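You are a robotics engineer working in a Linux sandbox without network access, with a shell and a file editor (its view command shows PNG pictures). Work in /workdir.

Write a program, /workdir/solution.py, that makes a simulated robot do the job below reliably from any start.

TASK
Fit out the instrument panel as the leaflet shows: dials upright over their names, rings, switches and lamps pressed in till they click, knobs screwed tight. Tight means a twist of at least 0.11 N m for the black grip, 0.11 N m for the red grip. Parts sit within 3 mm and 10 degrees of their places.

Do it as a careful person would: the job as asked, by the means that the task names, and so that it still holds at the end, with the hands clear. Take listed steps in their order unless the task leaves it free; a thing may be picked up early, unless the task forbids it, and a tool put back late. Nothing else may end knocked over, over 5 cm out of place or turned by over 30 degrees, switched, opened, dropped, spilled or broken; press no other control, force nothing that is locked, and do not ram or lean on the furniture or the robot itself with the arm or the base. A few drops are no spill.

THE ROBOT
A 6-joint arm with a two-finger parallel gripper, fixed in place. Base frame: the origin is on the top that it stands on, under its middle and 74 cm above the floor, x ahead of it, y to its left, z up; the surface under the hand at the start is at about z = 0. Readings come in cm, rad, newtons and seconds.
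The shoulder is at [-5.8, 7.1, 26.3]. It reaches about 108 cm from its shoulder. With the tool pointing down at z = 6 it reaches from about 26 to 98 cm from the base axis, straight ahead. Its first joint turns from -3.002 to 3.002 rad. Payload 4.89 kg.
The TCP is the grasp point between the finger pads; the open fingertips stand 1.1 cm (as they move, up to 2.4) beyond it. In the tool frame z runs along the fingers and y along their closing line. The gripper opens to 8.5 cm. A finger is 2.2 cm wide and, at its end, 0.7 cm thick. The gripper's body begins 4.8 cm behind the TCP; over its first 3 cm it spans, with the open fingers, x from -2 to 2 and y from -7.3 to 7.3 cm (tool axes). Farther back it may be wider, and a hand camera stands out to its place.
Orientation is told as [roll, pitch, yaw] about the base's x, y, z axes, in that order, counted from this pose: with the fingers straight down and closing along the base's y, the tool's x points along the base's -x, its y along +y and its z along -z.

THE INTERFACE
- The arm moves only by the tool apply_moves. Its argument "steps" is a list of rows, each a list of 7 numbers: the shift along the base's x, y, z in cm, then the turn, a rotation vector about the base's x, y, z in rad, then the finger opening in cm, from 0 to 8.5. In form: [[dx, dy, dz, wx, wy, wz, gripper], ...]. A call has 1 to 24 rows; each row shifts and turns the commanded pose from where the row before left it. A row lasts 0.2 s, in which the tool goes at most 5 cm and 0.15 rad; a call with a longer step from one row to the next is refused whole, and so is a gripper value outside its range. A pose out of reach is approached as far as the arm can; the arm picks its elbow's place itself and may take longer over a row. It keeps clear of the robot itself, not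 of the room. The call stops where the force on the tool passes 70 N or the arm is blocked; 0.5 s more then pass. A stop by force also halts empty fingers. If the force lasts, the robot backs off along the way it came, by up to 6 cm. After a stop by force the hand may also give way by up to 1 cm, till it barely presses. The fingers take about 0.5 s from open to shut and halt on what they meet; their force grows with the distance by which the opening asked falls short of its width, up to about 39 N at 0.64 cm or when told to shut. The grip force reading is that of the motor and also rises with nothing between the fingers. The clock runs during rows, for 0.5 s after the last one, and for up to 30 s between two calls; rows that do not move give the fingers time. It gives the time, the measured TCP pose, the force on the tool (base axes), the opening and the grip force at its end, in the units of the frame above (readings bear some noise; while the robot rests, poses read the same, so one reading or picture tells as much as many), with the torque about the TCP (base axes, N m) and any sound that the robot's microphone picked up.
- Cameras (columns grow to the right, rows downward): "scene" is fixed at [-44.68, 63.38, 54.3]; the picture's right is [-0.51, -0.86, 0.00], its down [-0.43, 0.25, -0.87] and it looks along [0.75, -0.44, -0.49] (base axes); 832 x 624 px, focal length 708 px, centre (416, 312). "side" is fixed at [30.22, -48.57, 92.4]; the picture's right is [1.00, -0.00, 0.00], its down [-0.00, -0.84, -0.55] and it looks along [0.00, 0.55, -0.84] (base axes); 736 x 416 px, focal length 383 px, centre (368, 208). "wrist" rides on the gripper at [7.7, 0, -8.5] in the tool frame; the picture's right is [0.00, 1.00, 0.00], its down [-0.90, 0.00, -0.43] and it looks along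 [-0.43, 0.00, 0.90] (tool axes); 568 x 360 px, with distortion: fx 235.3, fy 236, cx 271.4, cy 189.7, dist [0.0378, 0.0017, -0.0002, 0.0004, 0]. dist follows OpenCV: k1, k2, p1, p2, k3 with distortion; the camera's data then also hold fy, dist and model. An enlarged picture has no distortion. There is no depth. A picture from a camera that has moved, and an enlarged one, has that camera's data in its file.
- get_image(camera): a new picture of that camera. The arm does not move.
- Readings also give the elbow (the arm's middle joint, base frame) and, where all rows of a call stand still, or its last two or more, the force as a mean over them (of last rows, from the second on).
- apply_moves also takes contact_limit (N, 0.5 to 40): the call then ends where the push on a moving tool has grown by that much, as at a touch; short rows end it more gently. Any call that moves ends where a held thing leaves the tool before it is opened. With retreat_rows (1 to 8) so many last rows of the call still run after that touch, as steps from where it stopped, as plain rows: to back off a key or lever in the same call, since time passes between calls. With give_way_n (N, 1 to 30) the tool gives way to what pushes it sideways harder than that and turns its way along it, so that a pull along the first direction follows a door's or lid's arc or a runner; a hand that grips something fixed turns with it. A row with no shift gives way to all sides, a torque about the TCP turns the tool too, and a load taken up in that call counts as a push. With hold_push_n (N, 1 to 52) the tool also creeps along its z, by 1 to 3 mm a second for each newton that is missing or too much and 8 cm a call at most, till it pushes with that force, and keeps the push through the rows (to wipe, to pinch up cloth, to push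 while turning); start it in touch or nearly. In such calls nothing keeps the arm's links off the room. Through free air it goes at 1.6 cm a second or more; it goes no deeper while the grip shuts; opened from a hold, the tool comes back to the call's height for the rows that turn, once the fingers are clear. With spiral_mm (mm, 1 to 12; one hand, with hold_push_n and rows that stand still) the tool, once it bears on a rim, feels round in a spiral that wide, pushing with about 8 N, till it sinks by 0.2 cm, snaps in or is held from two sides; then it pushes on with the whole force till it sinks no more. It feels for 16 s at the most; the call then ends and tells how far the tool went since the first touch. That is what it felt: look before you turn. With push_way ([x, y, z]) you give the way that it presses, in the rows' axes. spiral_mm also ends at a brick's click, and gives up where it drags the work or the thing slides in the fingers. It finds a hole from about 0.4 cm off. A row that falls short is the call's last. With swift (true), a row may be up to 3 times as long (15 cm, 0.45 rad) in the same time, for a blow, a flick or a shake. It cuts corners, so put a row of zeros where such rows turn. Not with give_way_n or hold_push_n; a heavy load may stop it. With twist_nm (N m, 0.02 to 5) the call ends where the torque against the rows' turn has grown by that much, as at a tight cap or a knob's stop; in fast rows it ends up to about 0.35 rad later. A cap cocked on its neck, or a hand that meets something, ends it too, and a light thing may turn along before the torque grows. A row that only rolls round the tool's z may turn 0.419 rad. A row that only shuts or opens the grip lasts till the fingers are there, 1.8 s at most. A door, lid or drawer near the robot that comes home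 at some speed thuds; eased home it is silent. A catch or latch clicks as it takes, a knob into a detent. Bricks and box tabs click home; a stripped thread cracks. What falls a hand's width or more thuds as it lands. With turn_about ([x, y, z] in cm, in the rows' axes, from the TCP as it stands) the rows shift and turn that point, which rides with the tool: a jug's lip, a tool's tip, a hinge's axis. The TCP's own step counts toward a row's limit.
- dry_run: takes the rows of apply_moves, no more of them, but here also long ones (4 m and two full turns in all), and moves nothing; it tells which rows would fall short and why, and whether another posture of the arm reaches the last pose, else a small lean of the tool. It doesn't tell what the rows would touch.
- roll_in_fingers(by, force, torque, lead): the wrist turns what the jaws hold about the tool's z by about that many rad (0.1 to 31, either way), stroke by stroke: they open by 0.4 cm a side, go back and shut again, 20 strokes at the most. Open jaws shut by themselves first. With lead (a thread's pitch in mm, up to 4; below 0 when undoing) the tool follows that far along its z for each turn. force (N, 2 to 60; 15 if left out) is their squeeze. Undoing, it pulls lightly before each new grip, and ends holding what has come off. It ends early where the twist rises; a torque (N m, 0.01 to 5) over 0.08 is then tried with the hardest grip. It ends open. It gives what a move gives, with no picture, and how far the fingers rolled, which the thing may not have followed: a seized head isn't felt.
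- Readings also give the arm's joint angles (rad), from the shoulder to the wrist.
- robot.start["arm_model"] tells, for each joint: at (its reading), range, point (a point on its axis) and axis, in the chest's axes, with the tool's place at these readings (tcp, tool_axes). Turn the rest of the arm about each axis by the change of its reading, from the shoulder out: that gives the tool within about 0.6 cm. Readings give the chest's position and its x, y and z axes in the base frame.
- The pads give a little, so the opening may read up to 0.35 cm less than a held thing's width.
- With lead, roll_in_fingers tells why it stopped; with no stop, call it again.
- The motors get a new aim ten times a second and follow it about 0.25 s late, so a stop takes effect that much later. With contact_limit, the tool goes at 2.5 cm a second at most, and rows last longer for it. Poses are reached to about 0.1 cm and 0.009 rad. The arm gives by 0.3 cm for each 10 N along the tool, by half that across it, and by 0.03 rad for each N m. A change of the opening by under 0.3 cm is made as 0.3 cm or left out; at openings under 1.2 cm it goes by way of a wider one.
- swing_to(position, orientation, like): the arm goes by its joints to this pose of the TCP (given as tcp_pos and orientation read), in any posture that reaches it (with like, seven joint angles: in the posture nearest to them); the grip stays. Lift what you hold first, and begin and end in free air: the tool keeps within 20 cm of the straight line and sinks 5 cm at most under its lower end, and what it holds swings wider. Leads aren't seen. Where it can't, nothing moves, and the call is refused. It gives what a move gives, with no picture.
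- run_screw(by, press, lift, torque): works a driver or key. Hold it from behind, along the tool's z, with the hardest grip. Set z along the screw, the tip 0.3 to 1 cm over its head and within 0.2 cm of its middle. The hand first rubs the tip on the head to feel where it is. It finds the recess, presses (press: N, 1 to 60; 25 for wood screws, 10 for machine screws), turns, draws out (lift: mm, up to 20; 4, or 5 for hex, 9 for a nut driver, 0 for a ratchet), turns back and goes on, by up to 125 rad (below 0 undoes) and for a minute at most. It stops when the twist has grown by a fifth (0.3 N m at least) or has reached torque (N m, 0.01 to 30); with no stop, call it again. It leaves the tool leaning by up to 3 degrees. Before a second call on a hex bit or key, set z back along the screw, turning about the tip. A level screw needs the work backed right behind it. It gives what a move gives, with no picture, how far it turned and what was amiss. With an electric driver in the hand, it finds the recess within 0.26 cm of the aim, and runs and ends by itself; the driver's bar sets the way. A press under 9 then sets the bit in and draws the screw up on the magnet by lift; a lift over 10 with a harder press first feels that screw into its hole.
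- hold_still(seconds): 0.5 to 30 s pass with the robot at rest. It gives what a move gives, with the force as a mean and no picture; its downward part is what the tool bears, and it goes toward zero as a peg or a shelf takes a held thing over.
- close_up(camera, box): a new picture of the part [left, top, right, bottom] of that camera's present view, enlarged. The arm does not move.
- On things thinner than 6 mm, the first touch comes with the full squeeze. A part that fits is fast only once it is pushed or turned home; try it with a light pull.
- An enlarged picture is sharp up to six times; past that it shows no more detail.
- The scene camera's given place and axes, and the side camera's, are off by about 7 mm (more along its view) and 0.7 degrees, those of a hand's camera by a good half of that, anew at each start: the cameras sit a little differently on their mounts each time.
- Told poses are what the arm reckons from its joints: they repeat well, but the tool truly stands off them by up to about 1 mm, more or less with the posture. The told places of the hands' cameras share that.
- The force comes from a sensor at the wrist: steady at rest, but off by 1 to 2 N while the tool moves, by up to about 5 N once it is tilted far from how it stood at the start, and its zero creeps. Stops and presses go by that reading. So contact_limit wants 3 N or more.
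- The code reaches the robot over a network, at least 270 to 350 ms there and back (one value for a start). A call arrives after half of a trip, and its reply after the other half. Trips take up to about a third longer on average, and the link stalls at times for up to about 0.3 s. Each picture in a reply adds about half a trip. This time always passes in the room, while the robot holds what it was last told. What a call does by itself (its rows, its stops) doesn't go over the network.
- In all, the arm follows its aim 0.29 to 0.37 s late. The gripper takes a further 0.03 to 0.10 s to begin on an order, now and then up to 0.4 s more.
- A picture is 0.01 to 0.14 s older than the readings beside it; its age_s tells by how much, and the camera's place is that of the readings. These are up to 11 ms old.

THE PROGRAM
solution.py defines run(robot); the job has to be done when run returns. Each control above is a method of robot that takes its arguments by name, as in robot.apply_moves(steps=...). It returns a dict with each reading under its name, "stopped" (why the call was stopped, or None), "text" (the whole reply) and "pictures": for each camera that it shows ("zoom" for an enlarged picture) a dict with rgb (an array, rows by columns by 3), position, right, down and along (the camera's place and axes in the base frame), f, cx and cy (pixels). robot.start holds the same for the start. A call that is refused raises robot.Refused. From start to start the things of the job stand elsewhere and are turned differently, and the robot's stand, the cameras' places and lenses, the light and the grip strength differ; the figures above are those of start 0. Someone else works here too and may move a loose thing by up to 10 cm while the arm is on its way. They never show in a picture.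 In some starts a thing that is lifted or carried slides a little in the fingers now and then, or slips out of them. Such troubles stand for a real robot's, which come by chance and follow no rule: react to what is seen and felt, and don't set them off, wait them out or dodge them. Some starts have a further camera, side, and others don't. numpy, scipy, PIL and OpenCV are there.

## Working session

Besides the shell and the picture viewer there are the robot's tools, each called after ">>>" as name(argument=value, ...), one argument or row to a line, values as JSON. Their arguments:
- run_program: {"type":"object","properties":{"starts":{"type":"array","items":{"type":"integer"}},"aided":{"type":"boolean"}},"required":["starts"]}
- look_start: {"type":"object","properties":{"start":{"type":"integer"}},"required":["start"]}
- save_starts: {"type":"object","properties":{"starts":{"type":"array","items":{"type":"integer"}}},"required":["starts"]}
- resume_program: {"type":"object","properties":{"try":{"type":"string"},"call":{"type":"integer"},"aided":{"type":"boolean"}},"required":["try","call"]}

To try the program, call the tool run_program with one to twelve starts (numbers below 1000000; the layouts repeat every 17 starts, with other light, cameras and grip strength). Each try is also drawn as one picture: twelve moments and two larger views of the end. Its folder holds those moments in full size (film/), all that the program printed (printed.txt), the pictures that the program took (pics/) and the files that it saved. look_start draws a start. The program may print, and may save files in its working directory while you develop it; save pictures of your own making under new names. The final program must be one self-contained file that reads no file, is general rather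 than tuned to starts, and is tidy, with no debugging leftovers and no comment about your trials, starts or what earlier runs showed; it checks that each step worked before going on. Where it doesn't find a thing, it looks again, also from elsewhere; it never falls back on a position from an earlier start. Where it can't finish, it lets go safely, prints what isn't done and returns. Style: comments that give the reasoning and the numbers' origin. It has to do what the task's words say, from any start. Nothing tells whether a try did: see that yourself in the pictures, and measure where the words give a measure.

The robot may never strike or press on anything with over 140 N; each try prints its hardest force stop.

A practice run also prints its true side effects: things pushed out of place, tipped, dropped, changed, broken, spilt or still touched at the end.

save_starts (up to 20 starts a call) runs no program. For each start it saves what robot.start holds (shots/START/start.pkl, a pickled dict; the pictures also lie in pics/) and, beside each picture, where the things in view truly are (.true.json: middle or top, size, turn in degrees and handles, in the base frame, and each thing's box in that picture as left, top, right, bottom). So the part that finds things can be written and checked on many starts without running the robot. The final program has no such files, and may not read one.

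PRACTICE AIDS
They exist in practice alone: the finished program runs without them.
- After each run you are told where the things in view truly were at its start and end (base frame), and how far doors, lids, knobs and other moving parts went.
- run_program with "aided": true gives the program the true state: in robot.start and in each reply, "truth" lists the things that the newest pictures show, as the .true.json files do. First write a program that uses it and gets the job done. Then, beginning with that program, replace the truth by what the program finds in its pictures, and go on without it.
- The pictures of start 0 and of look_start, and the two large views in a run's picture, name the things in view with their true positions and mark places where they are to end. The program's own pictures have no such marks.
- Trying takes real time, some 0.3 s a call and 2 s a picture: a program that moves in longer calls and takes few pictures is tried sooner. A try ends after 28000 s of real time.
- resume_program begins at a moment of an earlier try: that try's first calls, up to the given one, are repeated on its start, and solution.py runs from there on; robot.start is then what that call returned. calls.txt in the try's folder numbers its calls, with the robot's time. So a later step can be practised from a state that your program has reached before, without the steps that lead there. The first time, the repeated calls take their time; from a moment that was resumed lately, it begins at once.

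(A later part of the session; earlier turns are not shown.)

```bash
cd /workdir && cat src/40_parts.py src/50_bench.py
```

```text
# ---------------------------------------------------------------------------------------------
# The parts, and how to find them in a picture
# ---------------------------------------------------------------------------------------------

def turned(profile):
    """Points on a body of revolution, from (radius, height) pairs."""
    return np.concatenate([at_height(r * unit(np.arange(24) * np.pi / 12), z) for r, z in profile])


def slab(profile, half_y):
    """Corners of an upright plate, from (half width along x, height) pairs."""
    return np.array([(sx * x, sy * half_y, z) for x, z in profile for sx in (-1, 1) for sy in (-1, 1)])


# The parts' shapes where they stand at first, measured from pictures; heights from the bench.
# Toggles, lenses and the key stand in racks 2 cm high, with their stems sunk in them.
GAUGE_FACE, RING_TOP, RACK_TOP = 3.27, 1.4, 2.0
SHAPES = {
    "gauge": turned([(2.05, 0.0), (2.4, 2.1), (2.4, 3.4)]),
    "ring": turned([(2.77, 0.0), (2.77, 1.2), (2.59, RING_TOP)]),
    "toggle": slab([(0.85, RACK_TOP), (0.85, 2.9)], 1.2),
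    "lens": turned([(0.87, 2.3), (0.87, 2.9), (0.8, 3.23), (0.62, 3.51), (0.33, 3.7)]),
    "key": slab([(0.5, RACK_TOP), (1.2, 2.7), (1.2, 3.9), (0.5, 4.6)], 0.3),
    "knob": turned([(1.3, 0.0), (1.3, 1.3), (1.05, 1.65), (0.55, 1.87)]),
}
GAUGES = [name + " gauge" for name in DIAL_SEATS]
COLOURED = ["toggle", "red lens", "green lens", "red knob", "black knob", "starter key"]
# The score over which a fit counts: about half way between those of the parts and of their look-alikes.
SURE = {"gauge": 0.64, "ring": 0.23, "toggle": 0.5, "lens": 0.6, "key": 0.6, "knob": 0.66}


class Part:
    """An upright part; `z` tells how much higher it stands than where it is at first."""

    def __init__(self, name, xy, angle=0.0, score=0.0, z=0.0):
        self.name, self.xy, self.angle, self.score = name, np.array(xy, float), float(angle), float(score)
        self.kind, self.z = name.split()[-1], z

    @property
    def points(self):
        return SHAPES[self.kind] @ turn3(self.angle).T + at_height(self.xy, self.z)

    @property
    def radius(self):
        return np.linalg.norm(SHAPES[self.kind][:, :2], axis=1).max()

    @property
    def solid(self):
        """The room that it takes up; a toggle's lever stands 1.7 cm over its head."""
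        return post(self.xy, self.radius, 0.0, self.points[:, 2].max() + 1.7 * (self.kind == "toggle"))

    @property
    def middle(self):
        heights = self.points[:, 2]
        return at_height(self.xy, (heights.min() + heights.max()) / 2)


def summits(score, floor, apart):
    """Indices of the local maxima over `floor`, highest first."""
    top = cv2.dilate(score, np.ones((2 * apart + 1,) * 2, np.uint8))
    found = np.argwhere((score >= top) & (score > floor))
    return [tuple(index) for index in found[np.argsort(-score[tuple(found.T)])]]


# --- Dials: their faces are matched against drawings, in polar coordinates -------------------

FACE_RADII, FACE_ANGLES = np.arange(0.2, 2.36, 0.1), np.arange(120) * np.pi / 60
FACE_POINTS = FACE_RADII[:, None, None] * unit(FACE_ANGLES)
FACE_BLUR = 0.11


def draw_face(name):
    """A dial's face at 50 px a cm, upright, y growing with the rows; sizes measured from pictures."""
    black, white = (30, 30, 30), (215, 212, 200)
    image = np.full((261, 261, 3), black, np.uint8)

    def fill(points, colour):
        cv2.fillPoly(image, [np.round((np.array(points) * 50 + 130) * 16).astype(np.int32)], colour, cv2.LINE_AA, 4)

    def band(inner, outer, first, last, colour):
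        around = unit(np.radians(90 - np.linspace(first, last, 60)))    # degrees clockwise from up
        fill(np.r_[inner * around, outer * around[::-1]], colour)

    def bar(half, y, thick, colour):
        fill([(-half, y - thick / 2), (half, y - thick / 2), (half, y + thick / 2), (-half, y + thick / 2)], colour)

    ink, needle = white, None
    if name == "horizon":
        band(0, 2.23, -90, 90, (65, 135, 195))
        band(0, 2.23, 90, 270, (120, 68, 38))
        for half, y, thick in ((2.23, 0, 0.07), (0.33, 0.4, 0.04), (0.5, 0.8, 0.04), (0.33, -0.4, 0.04)):
            bar(half, y, thick, white)
        bar(1.1, -0.04, 0.12, (220, 140, 30))
    elif name == "altitude":
        ink, needle = black, 0
        band(0, 2.23, -180, 180, white)
        for tick in range(0, 360, 18):
            band(1.47, 1.97, tick - 1.2, tick + 1.2, black)
    else:
        colour, span, ticks, needle = {"fuel": ((220, 175, 30), 81, 5, 35), "speed": ((45, 155, 70), 135, 11, -50),
                                       "engine": ((205, 45, 40), 135, 11, 55)}[name]
        band(1.5, 1.92, -span, span, colour)
        for tick in np.linspace(-span, span, ticks):
            band(1.45, 1.95, tick - 1.3, tick + 1.3, white)
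    if needle is not None:
        fill(np.array([(0, 1.6), (0.13, 0), (0, -0.35), (-0.13, 0)]) @ turn2(-np.radians(needle)).T, ink)
        band(0, 0.2, -180, 180, (120, 120, 120))
    # Once blurred, the name is a bar about half ink; longer names are set smaller.
    behind = image[80, 130].astype(float)
    bar(0.9, -0.97, 1.95 / len(name) + 0.02, tuple((behind + 0.45 * (np.array(ink) - behind)).tolist()))
    return image


def face_spectrum(polar, rim):
    """Brightness and two colour differences, the latter counted double, without their means and
    scaled to length one (so that glare and shade drop out); then the spectrum round the circle,
    for the radii within `rim`."""
    within = FACE_RADII < rim
    r, g, b = np.moveaxis(polar[..., within, :, :], -1, 0)
    values = np.stack([(r + g + b) / 3, r - g, g - b], -3)
    values = (values - values.mean((-1, -2), keepdims=True)) * np.sqrt(FACE_RADII[within])[:, None]
    values /= np.sqrt((values ** 2).sum((-1, -2, -3), keepdims=True)) + 1e-6
    return np.fft.rfft(values, axis=-1)


FACES = np.array([sample(cv2.GaussianBlur(draw_face(name).astype(np.float32), (0, 0), 50 * FACE_BLUR), FACE_POINTS * 50 + 130)
                  for name in DIAL_SEATS])


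def fit_gauge(view, xy, z=0.0, rim=2.4, reach=0.7):
    """The dial that best matches the picture near xy; its score is a correlation, up to 1."""
    image = plan_view(view, xy, 3.4, 0.05, z + GAUGE_FACE, FACE_BLUR)
    faces, shift = face_spectrum(FACES, rim), np.zeros(2)
    for step in reach / np.array([2.0, 5.0, 15.0]):
        shifts = level_grid(shift, 2 * step, step).reshape(-1, 2)
        seen = face_spectrum(sample(image, (shifts[:, None, None] + FACE_POINTS + 3.4) / 0.05), rim)
        match = np.fft.irfft(np.einsum("scrk,fcrk->sfk", seen, faces.conj()), axis=-1)
        index, face, turn = np.unravel_index(match.argmax(), match.shape)
        shift = shifts[index]
    before, top, after = match[index, face].take([turn - 1, turn, turn + 1], mode="wrap")
    turn += 0.5 * (before - after) / (before - 2 * top + after - 1e-9)
    return Part(GAUGES[face], xy + shift, turn * FACE_ANGLES[1], top, z)


# --- Rings: chrome mirrors its surroundings, so only the direction of its edges is reliable --

def roundness(field, step, inner, outer):
    """How well the edges in a band round each point run along circles about it, from -1 to 1."""
    x, y = np.moveaxis(level_grid((0, 0), outer, step), -1, 0)
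    band = (np.hypot(x, y) >= inner) & (np.hypot(x, y) <= outer)
    kernel = (unit(2 * np.arctan2(y, x)) * band[..., None] / band.sum()).astype(np.float32)
    return sum(cv2.filter2D(field[..., k], -1, kernel[..., k], borderType=cv2.BORDER_CONSTANT) for k in (0, 1))


# Its circles as (radius, height, weight), measured from pictures: the two edges of the flat top, the
# lip, the inner and the outer foot; and the middle of the top, where there is no edge.
RING_CIRCLES = np.array([(2.61, RING_TOP, 1), (2.24, RING_TOP, 1), (2.11, 1.28, 1), (2.45, 0, 1), (2.77, 0, 1), (2.43, RING_TOP, -1.5)])


def fit_ring(view, xy, z=0.0, reach=0.7):
    """The ring near xy, by those of its circles that are in sight; the score tells how round they are."""
    image = plan_view(view, xy, 4.6, 0.04, z + RING_TOP, 0.05)
    angles = np.arange(72) * np.pi / 36
    dy, dx = np.gradient(np.log(image.mean(-1) + 12))
    slopes = np.dstack([dx, dy]).astype(np.float32)
    radii, heights, weights = np.repeat(RING_CIRCLES, len(angles), axis=0).T
    normals = np.tile(unit(angles), (len(RING_CIRCLES), 1))
    points = view.on_level(view.project(at_height(xy + radii[:, None] * normals, z + heights)), z + RING_TOP) - xy
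    shown = (heights > 0) | (abs(np.linalg.norm(points, axis=1) - 2.42) > 0.4) & (
        (np.linalg.norm(points, axis=1) < 2.42) == (radii < 2.6))
    points, normals, weights = points[shown], normals[shown], weights[shown]
    shift = np.zeros(2)
    for step, count in ((0.05, round(reach / 0.05)), (0.0125, 4)):
        shifts = level_grid(shift, count * step, step).reshape(-1, 2)
        values = sample(slopes, (shifts[:, None] + points + 4.6) / 0.04)
        across, along = (values * normals).sum(-1), (values * normals[:, ::-1] * [1, -1]).sum(-1)
        shift = shifts[((np.sqrt(abs(across)) - np.sqrt(abs(along))) @ weights).argmax()]
    band = shift + np.arange(2.0, 2.81, 0.05)[:, None, None] * unit(angles)
    radial = (sample(edge_field(image, 0.04, 0.5), (band + 4.6) / 0.04) * unit(2 * angles)).sum(-1)
    # The worst third of the way round counts as much as the whole, so that an arc is no ring.
    thirds = np.convolve(np.tile(radial.mean(0), 2), np.ones(24) / 24, "valid")
    return Part("bezel ring", xy + shift, 0.0, (thirds.min() + thirds.mean()) / 2, z)


# --- Plain-coloured parts: their outline is fitted to where their colour ends ----------------

def tint(name, colours):
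    """How strongly colours (with the bench's as 1, 1, 1) are those of a part; its usual
    surroundings, bench or wood, lie about 1 lower."""
    r, g, b = np.moveaxis(np.log(colours + 0.06), -1, 0)
    if name.startswith("red"):
        return (r - g - 0.7 * np.maximum(g - b, 0)) / 0.8
    if name.startswith("green"):
        return (g - np.maximum(r, b)) / 0.6
    if name == "starter key":
        return np.minimum((r - g) / 0.24, (g - b) / 0.37)
    return -np.maximum(np.maximum(r, g), b) / 0.9


def outline(view, points, count=48):
    """Evenly spread pixels on the outline of a convex body, and the outward normals there."""
    hull = cv2.convexHull(view.project(points).astype(np.float32))[:, 0].astype(float)
    sides = np.roll(hull, -1, 0) - hull
    ends = np.cumsum(np.linalg.norm(sides, axis=1))
    along = (np.arange(count) + 0.5) * ends[-1] / count
    side = np.searchsorted(ends, along)
    ways = sides[side] / np.linalg.norm(sides[side], axis=1, keepdims=True)
    return hull[side] + sides[side] - ways * (ends[side] - along)[:, None], ways[:, ::-1] * [1, -1]


def fit_outline(view, part, white, reach=0.7, turns=(0.0,)):
    """Shifts and turns a part till its colour is inside the outline and not outside."""
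    feature = tint(part.name, view.smooth / white).astype(np.float32)
    pixel = pixel_size(view, part.middle)
    for step, widths, spread in ((reach / 4, (0.2, 0.35), turns), (reach / 12, (0.08, 0.16), (-0.1, 0, 0.1)),
                                 (reach / 36, (0.04, 0.08, 0.16), (-0.06, -0.03, 0, 0.03, 0.06))):
        places = level_grid(part.xy, 4 * step, step).reshape(-1, 2)
        shifts = view.project(at_height(places, part.middle[2])) - view.project(part.middle)
        widths = np.maximum(np.array(widths) / pixel, np.arange(len(widths)) * 0.6 + 1.2)[:, None, None]
        trials = []
        for turn in spread if part.kind in ("toggle", "key") else (0.0,):
            uv, normals = outline(view, Part(part.name, part.xy, part.angle + turn, z=part.z).points)
            inside, outside = (sample(feature, shifts[:, None, None] + uv + side * widths * normals) for side in (-1, 1))
            scores = np.tanh(1.5 * (inside - outside)).mean((1, 2))
            trials.append(Part(part.name, places[scores.argmax()], part.angle + turn, scores.max(), part.z))
        part = max(trials, key=lambda trial: trial.score)
    if inner_tint(view, part, white) < (1.3 if part.kind == "key" else 0.55):
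        part.score = 0.0
    return part


def inner_tint(view, part, white):
    """The tint within a part's outline.  The key's is 1.65 to 2.5, that of wood 0.9 and more in shade."""
    uv, _ = outline(view, part.points)
    inward = np.array([0.2, 0.45, 0.7])[:, None, None] * (uv.mean(0) - uv)
    return np.median(tint(part.name, view.sample(uv + inward) / white))


def on_rack(view, part, white):
    """Whether there is wood round a part: a fifth redder than the bench, and a third less blue."""
    uv, normals = outline(view, part.points)
    r, g, b = np.log(view.sample(uv + normals * 0.35 / pixel_size(view, part.middle)) / white + 0.06).T
    return np.mean((r - g > 0.11) & (r - g < 0.4) & (g - b > 0.18)) > 0.3


# --- All parts in a picture ------------------------------------------------------------------

def apart(view, part, others):
    """Whether a part's place in the picture is not already taken by one of the others."""
    here = tuple(view.project(part.middle).tolist())
    return all(cv2.pointPolygonTest(outline(view, other.points)[0].astype(np.float32), here, False) < 0
               and np.linalg.norm(other.xy - part.xy) > 0.7 * (other.radius + part.radius) for other in others)


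def find_parts(view, white, usable, angle):
    """The loose parts in a picture.  `usable` tells which 3D points the picture shows on the open
    bench; toggles and the key, which look alike from two sides, get the turn nearest `angle`."""
    rays = view.rays(level_grid(view.size / 2, view.size / 2, 20.0).reshape(-1, 2))
    ground = view.c[:2] + rays[:, :2] * (view.c[2] / np.maximum(-rays[:, 2], 0.55))[:, None]
    centre, half, step = (ground.min(0) + ground.max(0)) / 2, np.ptp(ground, axis=0) / 2 + 2, 0.125
    grid = level_grid(centre, half, step)

    def places(score, floor, z):
        xy = np.array([grid[index] for index in summits(score, floor, 8)]).reshape(-1, 2)
        return xy[usable(at_height(xy, z))][:14] if len(xy) else xy

    found = []

    def keep(trials):
        for part in sorted(trials, key=lambda part: -part.score):
            if part.score > SURE[part.kind] and apart(view, part, found):
                found.append(part)

    field = edge_field(plan_view(view, centre, half, step, GAUGE_FACE, 0.12), step, 0.8)
    score = np.maximum(roundness(field, step, 1.4, 2.5), roundness(field, step, 2.05, 2.55))
    keep(fit_gauge(view, xy) for xy in places(score, 0.15, GAUGE_FACE))
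    trials = []
    for name in COLOURED:
        model = Part(name, centre, angle)
        z, blur = model.middle[2], 0.6 * model.radius / step
        feature = tint(name, plan_view(view, centre, half, step, z, 0.12) / white).astype(np.float32)
        score = cv2.GaussianBlur(feature, (0, 0), blur) - cv2.GaussianBlur(feature, (0, 0), 2 * blur)
        for xy in places(score, 0.1, z):
            if apart(view, Part(name, xy), found):
                part = fit_outline(view, Part(name, xy, angle), white, turns=np.arange(-6, 6) * np.pi / 12)
                if (part.kind != "toggle" or on_rack(view, part, white)) and (part.kind != "key" or inner_tint(view, part, white) > 1.7):
                    trials.append(part)
    keep(trials)
    field = edge_field(plan_view(view, centre, half, step, RING_TOP, 0.12), step, 0.4)
    keep(fit_ring(view, xy) for xy in places(roundness(field, step, 2.0, 2.8), 0.2, RING_TOP))
    return found


# ---------------------------------------------------------------------------------------------
# The bench
# ---------------------------------------------------------------------------------------------

OVER_ALL = 9.0      # clears every part, loose or fitted: the knobs end highest, at 7.6
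ON_RACKS = ("toggle", "lens", "key")
SEARCH_MIDDLE, SEARCH_HALF = np.array([0.0, -7.0]), np.array([62.0, 31.0])   # the bench, in the panel's frame


class Bench:
    """What is known of the bench: the panel, the loose parts, and how to look for them."""

    def __init__(self, arm, mover):
        self.arm, self.mover, self.kin = arm, mover, arm.kin
        self.panel = self.board = self.white = None     # its pose, its body, and the bench's colour
        self.parts, self.racks, self.fitted = [], [], []
        self.cells = self.likely = self.unseen = None   # places on the bench, and their weights in a search
        self.viewpoints = []

    def set_panel(self, panel, spare=0.0):
        """Takes the panel's pose, with the leaflet that leans back behind it and the wall."""
        self.panel = panel

        def behind(normals, offsets):
            normals = np.array(normals, float) @ turn3(panel.angle).T
            return Solid(normals, np.array(offsets) + spare + normals[:, :2] @ panel.origin)

        leaflet = behind([(0, -1, 0.45), (1, 0, 0), (-1, 0, 0), (0, 0, 1)], [-14, 22, 22, 28])
        self.kin.tall = [leaflet, behind([(0, -1, 0)], [-37])]
        self.mover.solids = STAND + self.kin.tall
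        self.mover.floor = OVER_ALL
        self.mover.swing_bearing = self.kin.bearing(panel.origin)

    def go_over_panel(self, xy, z, turn):
        """Goes to the lowest pose in reach over a place on the panel; `turn` counts from its up."""
        return any(self.mover.reach(Pose(at_height(self.panel.to_base(xy), z + lift), self.panel.angle + np.pi / 2 + turn))
                   for lift in (0, 3, 6, 10))

    def measure_panel(self, guess):
        """Looks at a guessed panel from above, then fits it and the camera's mounting together."""
        self.set_panel(guess, spare=4.0)
        if not any(self.go_over_panel((0, 0), 27, turn) for turn in (0.0, 0.8, -0.8)):
            return False
        view = self.arm.look()
        score, panel = spot_panel(view, guess.origin, 32, 0.4)
        if score < 0.35:
            return False
        self.set_panel(panel, spare=1.0)
        beside = at_height(panel.to_base(level_grid((0, -5), (40, 15), 1.0)), 0.0)
        self.white = bench_colour(view.sample(view.project(beside[in_sight(view, beside)])))
        pictures = [self.arm.look(at_height(panel.to_base(PANEL_OUTLINE), PANEL_TOP)).picture]
        # Headings all round tell the camera's shift from the panel's; heights tell it from a tilt.
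        for xy, z, turn in (((0, 5), 14, 0.0), ((-12, 0), 14, 1.2), ((-6, 0), 20, 2.2), ((12, 0), 14, -1.2), ((6, 0), 20, -2.2)):
            if self.go_over_panel(xy, z, turn):
                around = level_grid(panel.to_base(np.array(xy) * 0.7), 9.0, 9.0)
                pictures.append(self.arm.look(at_height(around, PANEL_TOP)).picture)
        panel, error, share = fit_panel(pictures, panel)
        if share < 0.65 or len(pictures) < 4:
            return False
        self.arm.camera_error = error
        self.set_panel(panel)
        self.board = prism(panel.to_base(PANEL_OUTLINE), 0.0, PANEL_TOP)
        return True

    def panel_guesses(self):
        """The start pictures first, then the hand camera from high poses all round."""
        guesses = [spot_panel(View(picture), (35, 0), 100, 0.8) for picture in self.arm.robot.start["pictures"].values()]
        yield from (panel for score, panel in sorted(guesses, key=lambda guess: -guess[0]) if score > 0.25)
        for bearing in (0.0, 0.7, -0.7, 1.4, -1.4):
            self.kin.tall, self.mover.solids, self.mover.floor = [], list(STAND), 32.0
            pose = Pose(at_height(self.kin.shoulder[:2] + 33 * unit(bearing), 42.0), bearing)
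            if self.mover.reach(pose):
                score, panel = spot_panel(self.arm.look(), pose.p, 60, 0.8)
                if score > 0.25:
                    yield panel

    def find_panel(self):
        self.arm.go(self.arm.pose.at(max(self.arm.p[2], 38.0)))    # above the leaflet, wherever it stands
        if not any(self.measure_panel(guess) for guess in self.panel_guesses()):
            self.panel = None
            raise Trouble("the panel was not found")
        self.plan_survey()

    def plan_survey(self):
        """Works out which bench cells each of a set of viewpoints shows well."""
        local = level_grid(SEARCH_MIDDLE, SEARCH_HALF - 2, 3.0).reshape(-1, 2)
        away = prism(PANEL_OUTLINE, -1, 1).distance(at_height(local, 0.0))
        cells = at_height(self.panel.to_base(local), 1.0)
        free = (away > 1) & (np.min([solid.distance(cells) for solid in self.mover.solids], axis=0) > 1)
        self.cells, self.likely = cells[free], np.exp(-away[free] / 15)
        self.unseen = np.ones(len(self.cells))
        for xy in level_grid((0, -10), (50, 20), 10.0).reshape(-1, 2):
            for turn in np.arange(8) * np.pi / 4:
                pose = Pose(at_height(self.panel.to_base(xy), 23.0), self.panel.angle + turn)
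                if self.kin.allows(pose, USUAL, 0.1) is None or clearance(self.mover.skin([pose]), self.mover.solids) < 3:
                    continue
                self.viewpoints.append((pose, self.shown(self.arm.view_from(pose), self.cells)))

    def shown(self, view, points, slant=1.0):
        """Whether parts at these points would be in full view, within a slant from the plumb line."""
        good = np.linalg.norm(points[:, :2] - view.c[:2], axis=1) < slant * (view.c[2] - points[:, 2])
        for shift in at_height(2.6 * unit(np.arange(4) * np.pi / 2), 0.0):
            good &= in_sight(view, points + shift)
        for solid in self.mover.solids + [self.board]:
            good &= ~solid.hides(view.c, points)
        return good

    def look(self):
        """Takes a picture from where the hand stands, and brings the list of parts up to date."""
        view = self.arm.look()

        def usable(points):
            local = self.panel.from_base(points)
            return (self.shown(view, points, 1.15) & (abs(local - SEARCH_MIDDLE) < SEARCH_HALF).all(-1)
                    & (self.board.distance(at_height(points, 1.0)) > 0.7))

        found = find_parts(view, self.white, usable, self.panel.angle)
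        for old in self.parts:
            if any(new.name == old.name and np.linalg.norm(new.xy - old.xy) < 2 for new in found):
                continue
            # Glare may hide a part once; a dial that was seen elsewhere has been moved.
            if self.shown(view, old.middle[None], 0.8)[0]:
                old.score /= 2
            if old.score > SURE[old.kind] / 2 and all(np.linalg.norm(new.xy - old.xy) > 2 for new in found):
                found.append(old)
            elif old.kind == "gauge" and old.score > SURE["gauge"] / 2 and all(new.name != old.name for new in found):
                found = [new for new in found if new.kind != "ring" or np.linalg.norm(new.xy - old.xy) > 2] + [old]
        self.parts = found
        for part in found:
            if part.kind in ON_RACKS and all(rack.distance(at_height(part.xy, 1.0)) > -0.5 for rack in self.racks):
                self.racks.append(block(part.xy, self.panel.angle, (2.3, 1.55), 0.0, RACK_TOP))

    def look_around(self, near=None):
        """Looks from the viewpoint that shows most of what is least well seen, or of what lies
        round a place."""
        likely = self.likely if near is None else np.exp(-np.linalg.norm(self.cells[:, :2] - near, axis=1) / 6)

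        def worth(viewpoint):
            pose, shown = viewpoint
            way = abs(self.kin.joints(pose, USUAL) - self.arm.reading["joint angles"]).max()
            return (likely * self.unseen)[shown].sum() / (1 + way / 12)

        for pose, shown in sorted(self.viewpoints, key=worth, reverse=True)[:30]:
            if self.mover.reach(pose, USUAL, OPEN):
                self.unseen[shown] *= 0.04
                return self.look()
        raise Trouble("no viewpoint is in reach")

    def named(self, name):
        return [part for part in self.parts if part.name == name]

    def forget(self, part):
        self.parts = [other for other in self.parts if other.kind != part.kind or np.linalg.norm(other.xy - part.xy) > 2]

    def search(self, names, near=None):
        """Looks around till a part for each of the names is known; False if the bench has been
        gone over twice in vain."""
        self.unseen[:] = 1.0
        for _ in range(16):
            if all(len(self.named(name)) >= names.count(name) for name in names):
                return True
            self.look_around(near if self.unseen.min() > 1e-3 else None)
        return False

    def obstacles(self, but=None):
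        """Everything that the fingers might meet."""
        parts = [part.solid for part in self.parts + self.fitted if part is not but]
        studs = [post(self.panel.to_base(xy), 0.6, 0.0, STUD_TOP) for xy in STUDS.values()]
        return self.mover.solids + self.racks + [self.board] + parts + studs
```

```bash
cd /workdir && cat src/60_fitter.py
```

```text
# ---------------------------------------------------------------------------------------------
# Fetching and fitting
# ---------------------------------------------------------------------------------------------

# How each kind of part is handled, measured from pictures and by touch:
#   width  the jaws' opening on it       tips   the fingertips' height when it is picked up
#   stem   its lowest point then         rise   how much higher it stands in its seat
#   entry  how far it goes down into or onto its seat (a knob: before it is turned)
Handling = namedtuple("Handling", "width tips stem rise entry")
HANDLING = {
    "gauge": Handling(4.80, 2.36, 0.0, 1.8, 2.1),
    "ring": Handling(5.54, 0.40, 0.0, 4.0, 1.3),
    "toggle": Handling(1.68, 2.20, 0.6, 1.9, 1.4),
    "lens": Handling(1.70, 2.65, 0.8, 1.9, 1.2),
    "key": Handling(0.59, 2.80, 0.6, 2.3, 1.4),
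    "knob": Handling(2.60, 0.30, 0.0, 6.3, 0.6),
}
# What clicks in is pressed from above with the fingertips: on the ring's band, or either side of the
# lever.  A dome takes one fingertip alone, since two that share its top chatter on it.  These are
# the opening, how far the hand stands aside, and the height of the pressed surface when home.
PRESSES = {"ring": (4.2, 0.0, 5.62), "toggle": (1.25, 0.0, 5.05), "lens": (1.3, 1.0, 5.75)}
KEYED = ("gauge", "toggle", "key")      # these must keep their turn
HOVER = 1.6         # the last stop over a seat: room for a part that has slid down in the fingers
HOME = 0.4          # a part that stands no higher than this is in its seat; on a rim it stands 0.6 to 2.2 high
FEEL, CREEP = 0.25, 0.13    # cm a row where a touch is possible, and where it is sure: the impact grows with the speed
ALL_ROUND = np.arange(24) * np.pi / 12
LEANS = (0.0, 0.2, -0.2, 0.35, -0.35, 0.5, -0.5, 0.65, -0.65, 0.8, 0.95)
# What to put up with, in rising order: a swing to the wrist's other posture, a leaning hand, setting a
# part down to grip it anew, and a swing with the part in hand, which takes it 30 cm high.
SWING_COST, LEAN_COST, REGRIP_COST, LOADED_SWING_COST = 1.0, 2.5, 4.5, 9.0
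Way = namedtuple("Way", "cost pose back posture gap part", defaults=[None])


def measure(view, part, white):
    """Fits one expected part."""
    if part.kind == "gauge":        # in its seat, a ring may cover the dial's edge
        return max((fit_gauge(view, part.xy, part.z, rim) for rim in ((2.4, 1.95) if part.z else (2.4,))), key=lambda fit: fit.score)
    if part.kind == "ring":
        return fit_ring(view, part.xy, part.z)
    return fit_outline(view, part, white, turns=(-0.15, 0.0, 0.15))


def askew(seen, part, degrees):
    return (seen.name != part.name or abs(wrap(seen.angle - part.angle)) > np.radians(degrees)
            or np.linalg.norm(seen.xy - part.xy) > 0.3)


def grasp_pose(part, heading, lean=0.0):
    """The pose whose fingertips are at the part's height for them.  A leaning finger has a corner
    lowest, and bears best with that corner near the part's middle."""
    how = HANDLING[part.kind]
    R = Pose((0, 0, 0), heading, lean).R
    reach = tip_reach(how.width)
    p = at_height(part.xy, 0.0) - R @ [-1.1 * np.clip(lean / 0.8, -1, 1), 0, reach]
    p[2] = part.z + how.tips + reach * np.cos(lean) + 1.1 * abs(np.sin(lean))
    return Pose(p, heading, lean)


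def carried(grasp, part, xy, turn, z=0.0):
    """The tool's pose that takes a part, gripped at `grasp`, to another place, turn and height."""
    p = at_height(xy + turn2(turn) @ (grasp.p[:2] - part.xy), grasp.p[2] + z - part.z)
    return Pose(p, grasp.heading + turn, grasp.lean)


class Fitter:
    def __init__(self, robot):
        self.arm = Arm(robot)
        self.kin, self.mover = self.arm.kin, Mover(self.arm)
        self.bench = Bench(self.arm, self.mover)
        self.held = None        # the part in the hand, as it stood when it was gripped
        self.taken = None       # the way by which it was taken, with the tool's pose at the grip
        self.tried = []         # the grips tried in this step
        self.astray = None      # a part that was let go in its seat, till it has passed its check

    # --- Choosing ways -------------------------------------------------------------------------

    def ways(self, pose, gaps, solids, height, plumb=None):
        """The ways to come down to a pose from `height` above it, in either posture.  Down to `plumb`
        above it, a leaning hand may come along its fingers.  The cost counts the joints' travel, and
        things that stand within 0.8 cm beside the fingers."""
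        up, back = np.array([0.0, 0.0, 1.0]), -pose.R[:, 2]
        for posture in (USUAL, FLIPPED):
            joints = self.kin.allows(pose, posture, 0.03)
            if joints is None:
                continue
            for straight in (height, 3.0, plumb) if plumb and pose.lean else (height,):
                path = [pose.shifted(straight * up), pose.shifted(straight * up + (height - straight) / back[2] * back)]
                if (all(self.kin.allows(step, posture, 0.03) is not None for step in path)
                        and clearance(self.mover.skin(between(pose, path[0], 4) + between(*path, 4), OPEN), self.mover.solids) > 1.3):
                    break
            else:
                continue
            moving = 0.08 * abs(joints - self.arm.reading["joint angles"]).max()
            for choice, gap in enumerate(gaps):
                skin = hand_points(gap) @ pose.R.T + pose.p
                if clearance(skin, solids) > 0.05 and skin[:, 2].min() > 0.1:
                    room = np.array([solid.distance(skin + 0.6 * up).min() for solid in solids])
                    yield Way(moving + 0.5 * choice + 4 * (np.maximum(0.8 - room, 0) ** 2).sum(), pose, path, posture, gap)

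    def go_above(self, ways, gap=None):
        """Goes to the top of the cheapest way that the robot's dry run passes all along, also 4 mm
        nearer to its base, which leaves room to correct the aim.  Returns that way, or None."""
        ways, swing = list(ways), SWING_COST if self.held is None else LOADED_SWING_COST
        for _ in range(min(len(ways), 60)):
            way = ways.pop(np.argmin([way.cost + swing * (way.posture != self.arm.posture) for way in ways]))
            inward = at_height(-0.4 * unit(self.kin.bearing(way.pose.p)), 0.0)
            then = [way.back[0], way.pose] + [pose.shifted(inward) for pose in (way.pose, *way.back)]
            if self.mover.reach(way.back[-1], way.posture, gap, then):
                return way
        return None

    def around_seat(self, seat, but=None):
        return [solid for solid in self.bench.obstacles(but) if -0.3 < solid.distance(at_height(seat, 4.0)) < 22]

    def ways_to_seat(self, part, grasp, seat):
        """The ways to bring a part, gripped at `grasp`, to its seat.  Only an upright hand turns a knob."""
        if part.kind == "knob" and grasp.lean:
            return []
        how, solids = HANDLING[part.kind], self.around_seat(seat, part)
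        turns = [self.bench.panel.angle - part.angle] if part.kind in KEYED else ALL_ROUND - grasp.heading
        return [way for turn in turns for way in self.ways(carried(grasp, part, seat, turn, how.rise),
                                                           [how.width + 0.9], solids, how.entry + HOVER)]

    def ways_to_pick(self, part, seat, leans):
        """The ways to pick a part up, with the cost of getting it into its seat."""
        how = HANDLING[part.kind]
        solids = [solid for solid in self.bench.obstacles(but=part) if solid.distance(part.middle) < 22]
        headings = {"toggle": part.angle + np.array([0.5, -0.5]) * np.pi,
                    "key": part.angle + np.array([0, 1]) * np.pi}.get(part.kind, ALL_ROUND)
        gaps, onward = [how.width + 1.3, how.width + 0.7], {}
        plumb = 3.0 if part.kind in ON_RACKS or part.z else 0.5     # a stem has to be drawn out straight
        for lean in leans:
            for heading in headings:
                for way in self.ways(grasp_pose(part, heading, lean), gaps, solids, OVER_ALL + 0.3 - how.stem - part.z, plumb):
                    key = (heading * (part.kind in KEYED), lean)
                    if key not in onward:
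                        onward[key] = self.ways_to_seat(part, way.pose, seat)
                    later = [to.cost + LOADED_SWING_COST * (to.posture != way.posture) for to in onward[key]]
                    later += [REGRIP_COST] * (part.kind not in ON_RACKS)
                    if later:
                        doubt = 3 * (part.score < SURE[part.kind])
                        yield way._replace(cost=way.cost + (LEAN_COST + 6 * lean ** 2) * (lean != 0) + min(later) + doubt, part=part)

    # --- Picking up ----------------------------------------------------------------------------

    def close_look(self, part):
        around = at_height(level_grid(part.xy, part.radius + 1.0, part.radius + 1.0), part.middle[2])
        return measure(self.arm.look(around), part, self.bench.white)

    def holds(self, part):
        return abs(self.arm.width - HANDLING[part.kind].width) < 0.3

    def go_to_pick(self, parts, seat):
        """Goes over the handiest of the parts.  The hand leans only where an upright one doesn't get at
        any: close to the arm's base, or at the end of its reach.  Grips that have failed cost more."""
        for leans, limit in ((LEANS[:1], LEAN_COST + 1), (LEANS, np.inf)):
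            ways = [way._replace(cost=way.cost + sum(2.0 for pose in self.tried if np.linalg.norm(pose.p - way.pose.p) < 2
                                                     and abs(wrap(pose.heading - way.pose.heading)) < 0.8))
                    for part in parts for way in self.ways_to_pick(part, seat, leans)]
            way = self.go_above((way for way in ways if way.cost < limit), OPEN)
            if way is not None:
                self.tried.append(way.pose)
                return way
        raise Trouble("there is no way to grip it")

    def pick(self, name, seat):
        """Picks up a part of this name.  Things may have been moved since they were last seen, so
        the grip is aimed by pictures from right above, and planned anew if they differ."""
        near = None
        for _ in range(8):
            if not self.bench.search([name], near):
                raise Trouble("it was not found")
            parts = self.bench.named(name)
            if name not in ("bezel ring", "toggle"):
                parts = [max(parts, key=lambda part: part.score)]
            way = self.go_to_pick(parts, seat)
            part = way.part
            near = part.xy
            self.bench.look()
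            seen = self.close_look(part)
            self.bench.forget(part)
            if seen.score < 0.85 * SURE[seen.kind]:
                continue
            self.bench.parts.append(seen)
            aimed = grasp_pose(seen, way.pose.heading + (seen.angle - part.angle) * (seen.kind in ("toggle", "key")), way.pose.lean)
            skin = hand_points(way.gap) @ aimed.R.T + aimed.p
            if seen.name == name and np.linalg.norm(seen.xy - part.xy) < 0.6 and clearance(skin, self.bench.obstacles(but=seen)) > 0:
                if self.grip(seen, aimed, way):
                    return
        raise Trouble("it could not be gripped")

    def back_out(self, path):
        """Leaves along a path, or straight for its end if that is barred."""
        if not self.arm.go(*path) and not self.arm.go(path[-1]):
            raise Trouble("the hand cannot back out")

    def grip(self, part, pose, way):
        """Grips a part at a pose close to the way's, and lifts it.  False if it isn't there."""
        arm, how = self.arm, HANDLING[part.kind]
        path = [Pose(step.p + pose.p - way.pose.p, pose.heading, pose.lean) for step in way.back]
        arm.go(path[1], gap=way.gap, rest=2)
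        # Down to the height of the tallest loose part at speed, then feeling for anything in the way.
        if pose.lean or part.z:
            down = arm.go(path[0], pose, step=FEEL, contact_limit=7)
        else:
            down = arm.go(pose.at(pose.p[2] + 5.1 - how.tips), rest=0) and arm.go(pose, step=FEEL, contact_limit=7)
        if down:
            arm.settle(pose)
            if how.width > 3:       # wide jaws that shut on nothing would reach down to the bench
                arm.jaws(how.width - 1.0)
            if arm.width > how.width - 0.3:
                arm.jaws(0.0)
        if not down or not self.holds(part):
            arm.jaws(way.gap)
            self.back_out(path)
            return False
        self.bench.forget(part)
        self.held, self.astray = part, None
        self.taken = way._replace(pose=Pose(arm.p, pose.heading, pose.lean), back=path)
        self.mover.load = (np.r_[part.points, [at_height(part.xy, part.z + how.stem)]] - pose.p) @ pose.R
        arm.go(pose.shifted([0, 0, min(2.0, path[0].p[2] - pose.p[2])]), step=0.6, rest=0)
        self.back_out(path)
        if not self.holds(part):
            raise Trouble("it was lost in lifting")
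        return True

    def let_go(self, gap):
        self.arm.jaws(gap)
        self.held, self.mover.load = None, np.zeros((0, 3))

    # --- Putting down --------------------------------------------------------------------------

    def rise(self, z):
        """Straight up.  Fingers that pressed on something may be told that they have lost it."""
        for _ in range(3):
            if self.arm.go(self.arm.pose.at(z)):
                return
        raise Trouble("the hand cannot rise")

    def touch_down(self, z):
        """Creeps straight down to a height at most; True if something was met."""
        return not self.arm.go(self.arm.pose.at(z), step=CREEP, contact_limit=5, rest=0)

    def ease(self):
        """Takes a push off the tool, down to about 3 N, so that nothing jumps when the jaws open."""
        if self.arm.force[2] > 4:
            self.arm.go(self.arm.pose.shifted([0, 0, 0.03 * (self.arm.force[2] - 3)]))

    def caught(self):
        """Whether the held part is held from both sides.  A move of 3 mm to either side meets with
        over 9 N in all in a seat, and with 4 N of friction at most on a rim."""
        arm = self.arm
        pose, pushes = arm.pose, []
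        for side in (1, -1):
            arm.go(pose.shifted(0.3 * side * pose.R[:, 1]), step=CREEP, rest=2)
            pushes.append(-side * arm.force @ pose.R[:, 1])
        arm.go(pose)
        return sum(pushes) > 7

    def insert(self, way):
        """Lowers the held part from the top of a way into a seat.  If it stops high, a push takes it over
        a chamfer; else it is on the rim, where a spiral finds the hole, or it has slid down in the
        fingers and is in all the same."""
        arm, home = self.arm, way.pose.p[2]
        hover = way.pose.at(home + HANDLING[self.held.kind].entry + HOVER)
        arm.settle(hover)
        inside = self.touch_down(home - 0.6)
        for search in ({}, {"spiral_mm": 5}):
            if inside and arm.p[2] > home + HOME and self.holds(self.held):
                arm.rows(arm.still(5), hold_push_n=10, push_way=[0, 0, -1], **search)
        self.ease()
        if inside and np.linalg.norm(arm.p - way.pose.p) > HOME:
            inside = self.caught()
        if not inside or not self.holds(self.held):
            self.rise(hover.p[2])
            raise Trouble("it did not go into its seat")

    def lay(self, way, part):
        """Comes down a way till the held part stands on the bench, and leaves it there as `part`."""
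        self.arm.go(way.back[0], way.pose.shifted([0, 0, -0.6]), step=CREEP, contact_limit=5, rest=0)
        if self.arm.p[2] < way.pose.p[2] + HOVER:
            self.let_go(way.gap)
            self.bench.parts.append(part)
        self.back_out(way.back)

    def put_on_bench(self):
        """Puts the held part on a free spot that an upright hand comes down to in either posture."""
        part, grasp = self.held, self.taken.pose
        solids = self.bench.obstacles()
        spots = self.bench.panel.to_base(level_grid((0, -8), (46, 14), 2.0).reshape(-1, 2))
        room = np.min([solid.distance(at_height(spots, 1.0)) for solid in solids], axis=0) - part.radius
        costs = np.linalg.norm(spots - self.arm.p[:2], axis=1) + 10 * np.maximum(5 - room, 0)
        gaps = [HANDLING[part.kind].width + 1.0]
        handy = (spot for spot in spots[np.argsort(costs)]
                 if all(self.kin.allows(Pose(at_height(spot, z), self.kin.bearing(spot) + 1.2), posture, 0.1) is not None
                        for posture in (USUAL, FLIPPED) for z in (2.0, 15.0)))
        for spot in islice(handy, 12):
            way = self.go_above(way for turn in ALL_ROUND[::2]
                                for way in self.ways(carried(grasp, part, spot, turn), gaps, solids, OVER_ALL + 0.3))
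            if way is not None:
                self.lay(way, Part(part.name, spot, part.angle + way.pose.heading - grasp.heading, part.score))
            if self.held is None:
                return

    def put_back(self):
        """Puts the held part back where it was taken from."""
        part, way = self.held, self.taken
        if not self.mover.reach(way.back[-1], way.posture):
            return
        if part.kind not in ON_RACKS and not part.z:
            return self.lay(way, part)
        self.arm.go(way.back[0])
        self.insert(way)
        self.let_go(way.gap)
        if part.z:
            self.astray = part
        else:
            self.bench.parts.append(part)
        self.back_out(way.back)

    def put_away(self):
        """Frees the hand.  A part with a stem stands only in its rack."""
        if not self.holds(self.held):
            self.let_go(self.arm.width)
        if self.held is not None and self.held.kind not in ON_RACKS:
            self.put_on_bench()
        if self.held is not None:
            self.put_back()
        if self.held is not None:
            raise Trouble("there is no place to set it down")

    # --- Fitting -------------------------------------------------------------------------------

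    def clicked(self):
        return re.search(r"heard:.*(snap|click)", self.arm.heard) is not None

    def press(self, part):
        """Presses a seated part from above, harder and harder, till it clicks."""
        arm = self.arm
        gap, aside, top = PRESSES[part.kind]
        # A toggle's head leaves room beside its lever only along its long side.
        headings = part.angle + np.array([0, np.pi]) if part.kind == "toggle" else arm.pose.heading + ALL_ROUND
        poses = [Pose(at_height(part.xy + side * aside * unit(heading + np.pi / 2), top + tip_reach(gap)), heading)
                 for heading in headings for side in ((1, -1) if aside else (0,))]
        # The arm gives outwards under load, which a single finger bears best if it is the inner one.
        way = self.go_above((way._replace(cost=way.cost - 0.4 * self.kin.radius(pose.p)) for pose in poses
                             for way in self.ways(pose, [gap], self.around_seat(part.xy), 3.5)), gap)
        if way is None:
            raise Trouble("there is no way to press it")
        if abs(arm.width - gap) > 0.3:
            arm.jaws(gap)
        arm.settle(way.pose.shifted([0, 0, 1.2]))
        if self.touch_down(way.pose.p[2] - 0.4):
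            for force in (24, 37, 50):      # push fits take 45 N at the most
                if not self.clicked():
                    arm.rows(arm.still(6), hold_push_n=force)
        self.rise(way.back[-1].p[2])
        if not self.clicked():
            raise Trouble("it did not click")

    def roll(self, by, torque=0.22):
        """Turns a knob along its thread (M6, pitch 1 mm), up to twice the twist that the task asks
        for.  Returns how far, and why it stopped."""
        reply = self.arm.call("roll_in_fingers", by=by, force=15, torque=torque, lead=1.0 if by > 0 else -1.0)
        self.arm.resync()
        self.arm.gap = 0.0 if "still held" in reply["text"] else self.arm.width
        rolled = re.search(r"fingers rolled: ([-\d.]+)", reply["text"])
        return abs(float(rolled.group(1))) if rolled else 0.0, "".join(re.findall(r"stopped:.*", reply["text"]))

    def screw(self, way):
        """Turns a knob down its stud.  The stud has six turns of thread; a knob that is tight before
        four is cross-threaded, and is taken off again."""
        arm, rolled, why = self.arm, 0.0, ""
        slid = arm.p[2] - way.pose.p[2]
        if abs(slid) > HOME:    # after one turn the jaws are open, and can take the knob at its proper depth
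            rolled, why = self.roll(2 * np.pi)
            arm.go(arm.pose.shifted([0, 0, -slid]), step=CREEP, contact_limit=5)
        while not why and rolled < 60:
            more, why = self.roll(24)
            rolled += max(more, 1.0)
        tight = "rose to the torque" in why and rolled > 25
        if tight or "still held" not in self.roll(-31, 0.3)[1]:
            self.let_go(way.gap)
        self.rise(way.back[-1].p[2] + 1.0)
        if not tight:
            raise Trouble("it did not get tight")

    def seen_in_seat(self, part):
        """Looks at a part in its seat, if need be from other sides."""
        for turn in (None, 0.0, 1.6, -1.6):
            if turn is None or self.bench.go_over_panel(self.bench.panel.from_base(part.xy), 13, turn):
                seen = self.close_look(part)
                if seen.score > SURE[part.kind]:
                    return seen
        return None

    def inspect(self, part):
        """A part that has been let go must be within half the turn allowed."""
        self.astray = self.seen_in_seat(part)
        if self.astray is None:
            raise Trouble("it is not to be seen in its seat")
        if askew(self.astray, part, 5):
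            raise Trouble("it sits askew")

    def check_dial(self, ring):
        """A ring that rubs on its way down may turn the dial.  Then it comes off again, and the dial is set right."""
        dial = min(self.bench.fitted, key=lambda part: np.linalg.norm(part.xy - ring.xy))
        seen = self.seen_in_seat(dial)
        if seen is not None and askew(seen, dial, 7):
            self.bench.fitted.remove(dial)
            self.retake(ring.xy)
            if self.held is not None:
                self.put_away()
            self.astray = seen
            self.fit(dial.name, dial.xy)
            raise Trouble("it turned its dial")

    def retake(self, seat):
        """Grips the part that was let go in its seat, if it is still there."""
        way = self.go_to_pick([self.astray], seat)
        if not self.grip(self.astray, way.pose, way):
            self.astray = None

    def bring(self, name, seat):
        """Gets a part of this name over its seat, and returns the way down."""
        for _ in range(4):
            if self.held is None and self.astray is not None:
                self.retake(seat)
            if self.held is None:
                self.pick(name, seat)
            if self.held.name == name:
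                way = self.go_above(way for way in self.ways_to_seat(self.held, self.taken.pose, seat)
                                    if way.posture == self.arm.posture or self.held.kind in ON_RACKS)
                if way is not None and self.holds(self.held):
                    return way
            self.put_away()
        raise Trouble("its seat is out of reach")

    def fit_once(self, name, seat):
        way = self.bring(name, seat)
        part = Part(name, seat, self.bench.panel.angle, self.held.score, HANDLING[self.held.kind].rise)
        self.arm.heard = ""
        self.insert(way)
        if part.kind == "knob":
            self.screw(way)
        else:
            self.astray = part
            self.let_go(way.gap)
            self.rise(OVER_ALL + 1.5)
            if part.kind not in PRESSES:
                self.inspect(part)
            elif not self.clicked():
                if part.kind == "ring":
                    self.check_dial(part)
                self.press(part)
        self.astray = None
        self.bench.fitted.append(part)

    def fit(self, name, seat):
        """Does one step.  After a trouble the part is gripped anew, which also mends a grip gone askew."""
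        self.tried = []
        for tries_left in range(3, -1, -1):
            try:
                return self.fit_once(name, seat)
            except Trouble:
                if not tries_left:
                    raise
            if self.held is not None:
                with suppress(Trouble):
                    self.put_away()

    def withdraw(self):
        """Ends with an empty hand, well over the panel."""
        with suppress(Trouble):
            if self.held is not None:
                self.put_away()
        with suppress(Trouble):
            if self.held is not None:
                height = self.arm.p[2]
                self.arm.go(self.arm.pose.at(0.0), step=FEEL, contact_limit=5)
                self.let_go(self.arm.width + 1.0)
                self.rise(height)
            if self.bench.panel is not None:
                self.bench.go_over_panel((0, 0), 20, 0.0)
```

```bash
cd /workdir && cat src/70_job.py; cat dev/devlog.py dev/run.py dev/odd.sh build.sh
```

```text
# ---------------------------------------------------------------------------------------------
# The job
# ---------------------------------------------------------------------------------------------

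def steps():
    """The leaflet's steps in their order: which part goes where on the panel."""
    return ([(name + " gauge", seat) for name, seat in DIAL_SEATS.items()]
            + [("bezel ring", seat) for seat in DIAL_SEATS.values()]
            + [("toggle", seat) for seat in SLOTS]
            + [(name + " lens", seat) for name, seat in LAMP_SEATS.items()]
            + [(name + " knob", seat) for name, seat in STUDS.items()]
            + [("starter key", (0.0, 0.0))])


def run(robot):
    fitter, left = Fitter(robot), steps()
    try:
        fitter.bench.find_panel()
        fitter.bench.search([name for name, _ in left])
        while left:
            name, seat = left[0]
            fitter.fit(name, fitter.bench.panel.to_base(seat))
            left.pop(0)
    except Trouble as trouble:
        print(f"Stopped at the {left[0][0]}: {trouble}.")
    finally:
        fitter.withdraw()
        print("Not fitted: " + ", ".join(name for name, _ in left) + "." if left else "The panel is fitted out.")


import pickle, sys, time
LOG=[]; OUT=[]
_print=print
def say(*a):
    OUT.append(' '.join(str(x) for x in a))
def print(*a):
    say(*a); _print(*a)
_call=Arm.call
def call(self,name,**k):
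    r=_call(self,name,**k)
    o={a:b for a,b in k.items() if a not in ('steps','position','orientation','like')}
    f=sys._getframe(1); st=[]
    while f and len(st)<2:
        if f.f_code.co_name not in ('rows','go','call','<genexpr>','<lambda>'): st.append(f.f_code.co_name)
        f=f.f_back
    say('#%d'%CALLS[0],name[:5],'/'.join(st),'t',r['time_s'],'p',r['tcp_pos'],'o',r['orientation'],'F',r.get('mean force',r['contact_force']),'T',r['ft_torque'],'gap',r['finger_gap'],r['gripper_force'],o or '')
    std=('time_s','tcp_pos','orientation','contact_force','ft_torque','finger_gap','gripper_force','joint','elbow','chest','mean force','stops so far')
    for l in r['text'].split('\n'):
        if not l.startswith(std): say('    >>',l.replace("; the commanded pose now lies on the row's line, as far along as the tool got",''))
    return r
Arm.call=call
CALLS=[0]
_look=Arm.look
def look(self,around=None,tag=None):
    truth={}
    for n in ('get_image','close_up'):
        pass
    v=_look(self,around)
    tag=tag or sys._getframe(1).f_code.co_name
    LOG.append(dict(pic=v.picture,err=self.camera_error.copy(),tool_p=v.tool_p,tool_R=v.tool_R,gap=v.gap,truth=LAST[0].get('truth'),tag=tag,t=LAST[0].get('time_s')))
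    say('   [pic %d %s]'%(len(LOG)-1,tag))
    return v
Arm.look=look
LAST=[{}]; EXTRA={}
class Spy:
    def __init__(s,r): s._r=r; s.start=r.start; s.Refused=r.Refused
    def __getattr__(s,n):
        f=getattr(s._r,n)
        def g(**k):
            CALLS[0]+=1; r=f(**k); LAST[0]=r; return r
        return g
def save():
    pickle.dump(LOG,open('log.pkl','wb')); pickle.dump(EXTRA,open('extra.pkl','wb')); open('trace.txt','w').write('\n'.join(OUT)+'\n')
def scene_zoom(arm,P,half,tag='',cam='scene'):
    v=View(arm.robot.start['pictures'][cam]); uv=v.project(P); h=half*v.f[0]/np.linalg.norm(P-v.c)
    b=np.clip([uv[0]-h*1.33,uv[1]-h,uv[0]+h*1.33,uv[1]+h],0,[*v.size,*v.size])
    try: r=arm.robot.close_up(camera=cam,box=[int(x) for x in b])
    except arm.robot.Refused as e: say('no zoom',e); return
    LOG.append(dict(pic=r['pictures']['zoom'],tag='scene '+tag,tool_p=arm.p,tool_R=arm.R,err=None,truth=r.get('truth')))
    say('   [pic %d scene %s]'%(len(LOG)-1,tag))


import builtins
SHORT=[]
def print(*a): say('==',*a); SHORT.append(' '.join(str(x) for x in a)); builtins.print(*a)
def note(*a):
    t=' '.join(str(x) for x in a)
    if not SHORT or SHORT[-1]!=t: say('==',t); SHORT.append(t)
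def spy(cls,name,before=None,after=None):
    f=getattr(cls,name)
    def g(self,*a,**k):
        if before: before(self,*a,**k)
        try: r=f(self,*a,**k)
        except Trouble as e:
            note('  !!',name,e); raise
        if after: after(self,r,*a,**k)
        return r
    setattr(cls,name,g)
def _panel(s,r):
    EXTRA['panel']=(s.panel.origin,s.panel.angle); EXTRA['white']=s.white; note('panel',s.panel.origin.round(2),'%.2f'%np.degrees(s.panel.angle),s.arm.camera_error.round(3))
spy(Bench,'find_panel',after=_panel)
spy(Bench,'search',after=lambda s,r,n,near=None: (len(n)>1 or not r) and note('  search',len(n),r,len(s.parts)))
spy(Fitter,'fit',before=lambda s,n,seat: note(n,s.arm.reading['time_s'],s.arm.posture,'#%d'%CALLS[0]))
spy(Fitter,'fit_once')
spy(Fitter,'close_look',after=lambda s,r,p: note('  seen' if not p.z else '  check',r.name,(r.xy-p.xy).round(2),'%.1f'%np.degrees(wrap(r.angle-p.angle)),'%.2f'%r.score))
spy(Fitter,'grip',after=lambda s,r,part,pose,way: (not r or pose.lean or way.posture<0) and note('  grip',r,'lean',pose.lean,'posture',way.posture,'gap',s.arm.width))
spy(Fitter,'put_back',before=lambda s: note('  put back'))
spy(Fitter,'insert',after=lambda s,r,way: note('  in %.2f'%(s.arm.p[2]-way.pose.p[2]),(s.arm.p-way.pose.p)[:2].round(2),'spiral'*('in row 3' in s.arm.heard and 'two sides' in s.arm.heard),'click'*s.clicked()))
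spy(Fitter,'check_dial')
spy(Fitter,'caught',after=lambda s,r: note('  caught',r))
spy(Fitter,'put_away',before=lambda s: note('  put away',s.arm.width))
spy(Fitter,'press',after=lambda s,r,p: note('  pressed',PUSH[0]))
spy(Fitter,'roll',after=lambda s,r,by,t=0: note('  rolled',r,'%.2f'%s.arm.p[2]))
spy(Mover,'swing',after=lambda s,r: note('  swing',r,'loaded'*len(s.load[:1])))
PUSH=[0]
def _rows(s,rows,**k):
    if 'hold_push_n' in k: PUSH[0]=k['hold_push_n']
    if 'push_way' in k: note('  %s from z %.2f'%('spiral' if 'spiral_mm' in k else 'shove',s.p[2]))
spy(Arm,'rows',before=_rows)
def _end(s,r): s.arm.look(at_height(s.bench.panel.to_base(PANEL_OUTLINE),PANEL_TOP))
spy(Fitter,'withdraw',after=_end)
_run=run
def run(robot):
    try: _run(Spy(robot))
    finally:
        save(); open('short.txt','w').write('\n'.join(SHORT)+'\n')
#!/bin/bash
# unusual events of a batch
for d in /workdir/runs/$1_*; do echo "== $(basename $d)"; 
awk '/^[a-z]/{step=$1" "$2" "$NF} /!!|caught|put away|shove|spiral|grip False|loaded|Stopped|search 1 |search 18 False/{print "   ["step"]"$0} /^  in /{if($2>0.35||$2<-0.15)print "   ["step"]"$0} /^  check/{print "CHK",$0}' $d/short.txt | grep -v CHK | uniq | head -14 | cut -c1-150
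grep -h ">>" $d/trace.txt | grep -v "changed by as much\|held thing left\|fingers rolled\|strokes\|twist at the wrist\|heard: snap$\|contact_limit\|grown by\|two sides\|hold_push\|pushes with\|since the first touch" | sed 's/[0-9.]\+/N/g' | cut -c1-170 | sort | uniq -c
done
#!/bin/sh
cd /workdir; cat src/*.py dev/devlog.py dev/run.py > solution.py; python3 -c "import solution"
```

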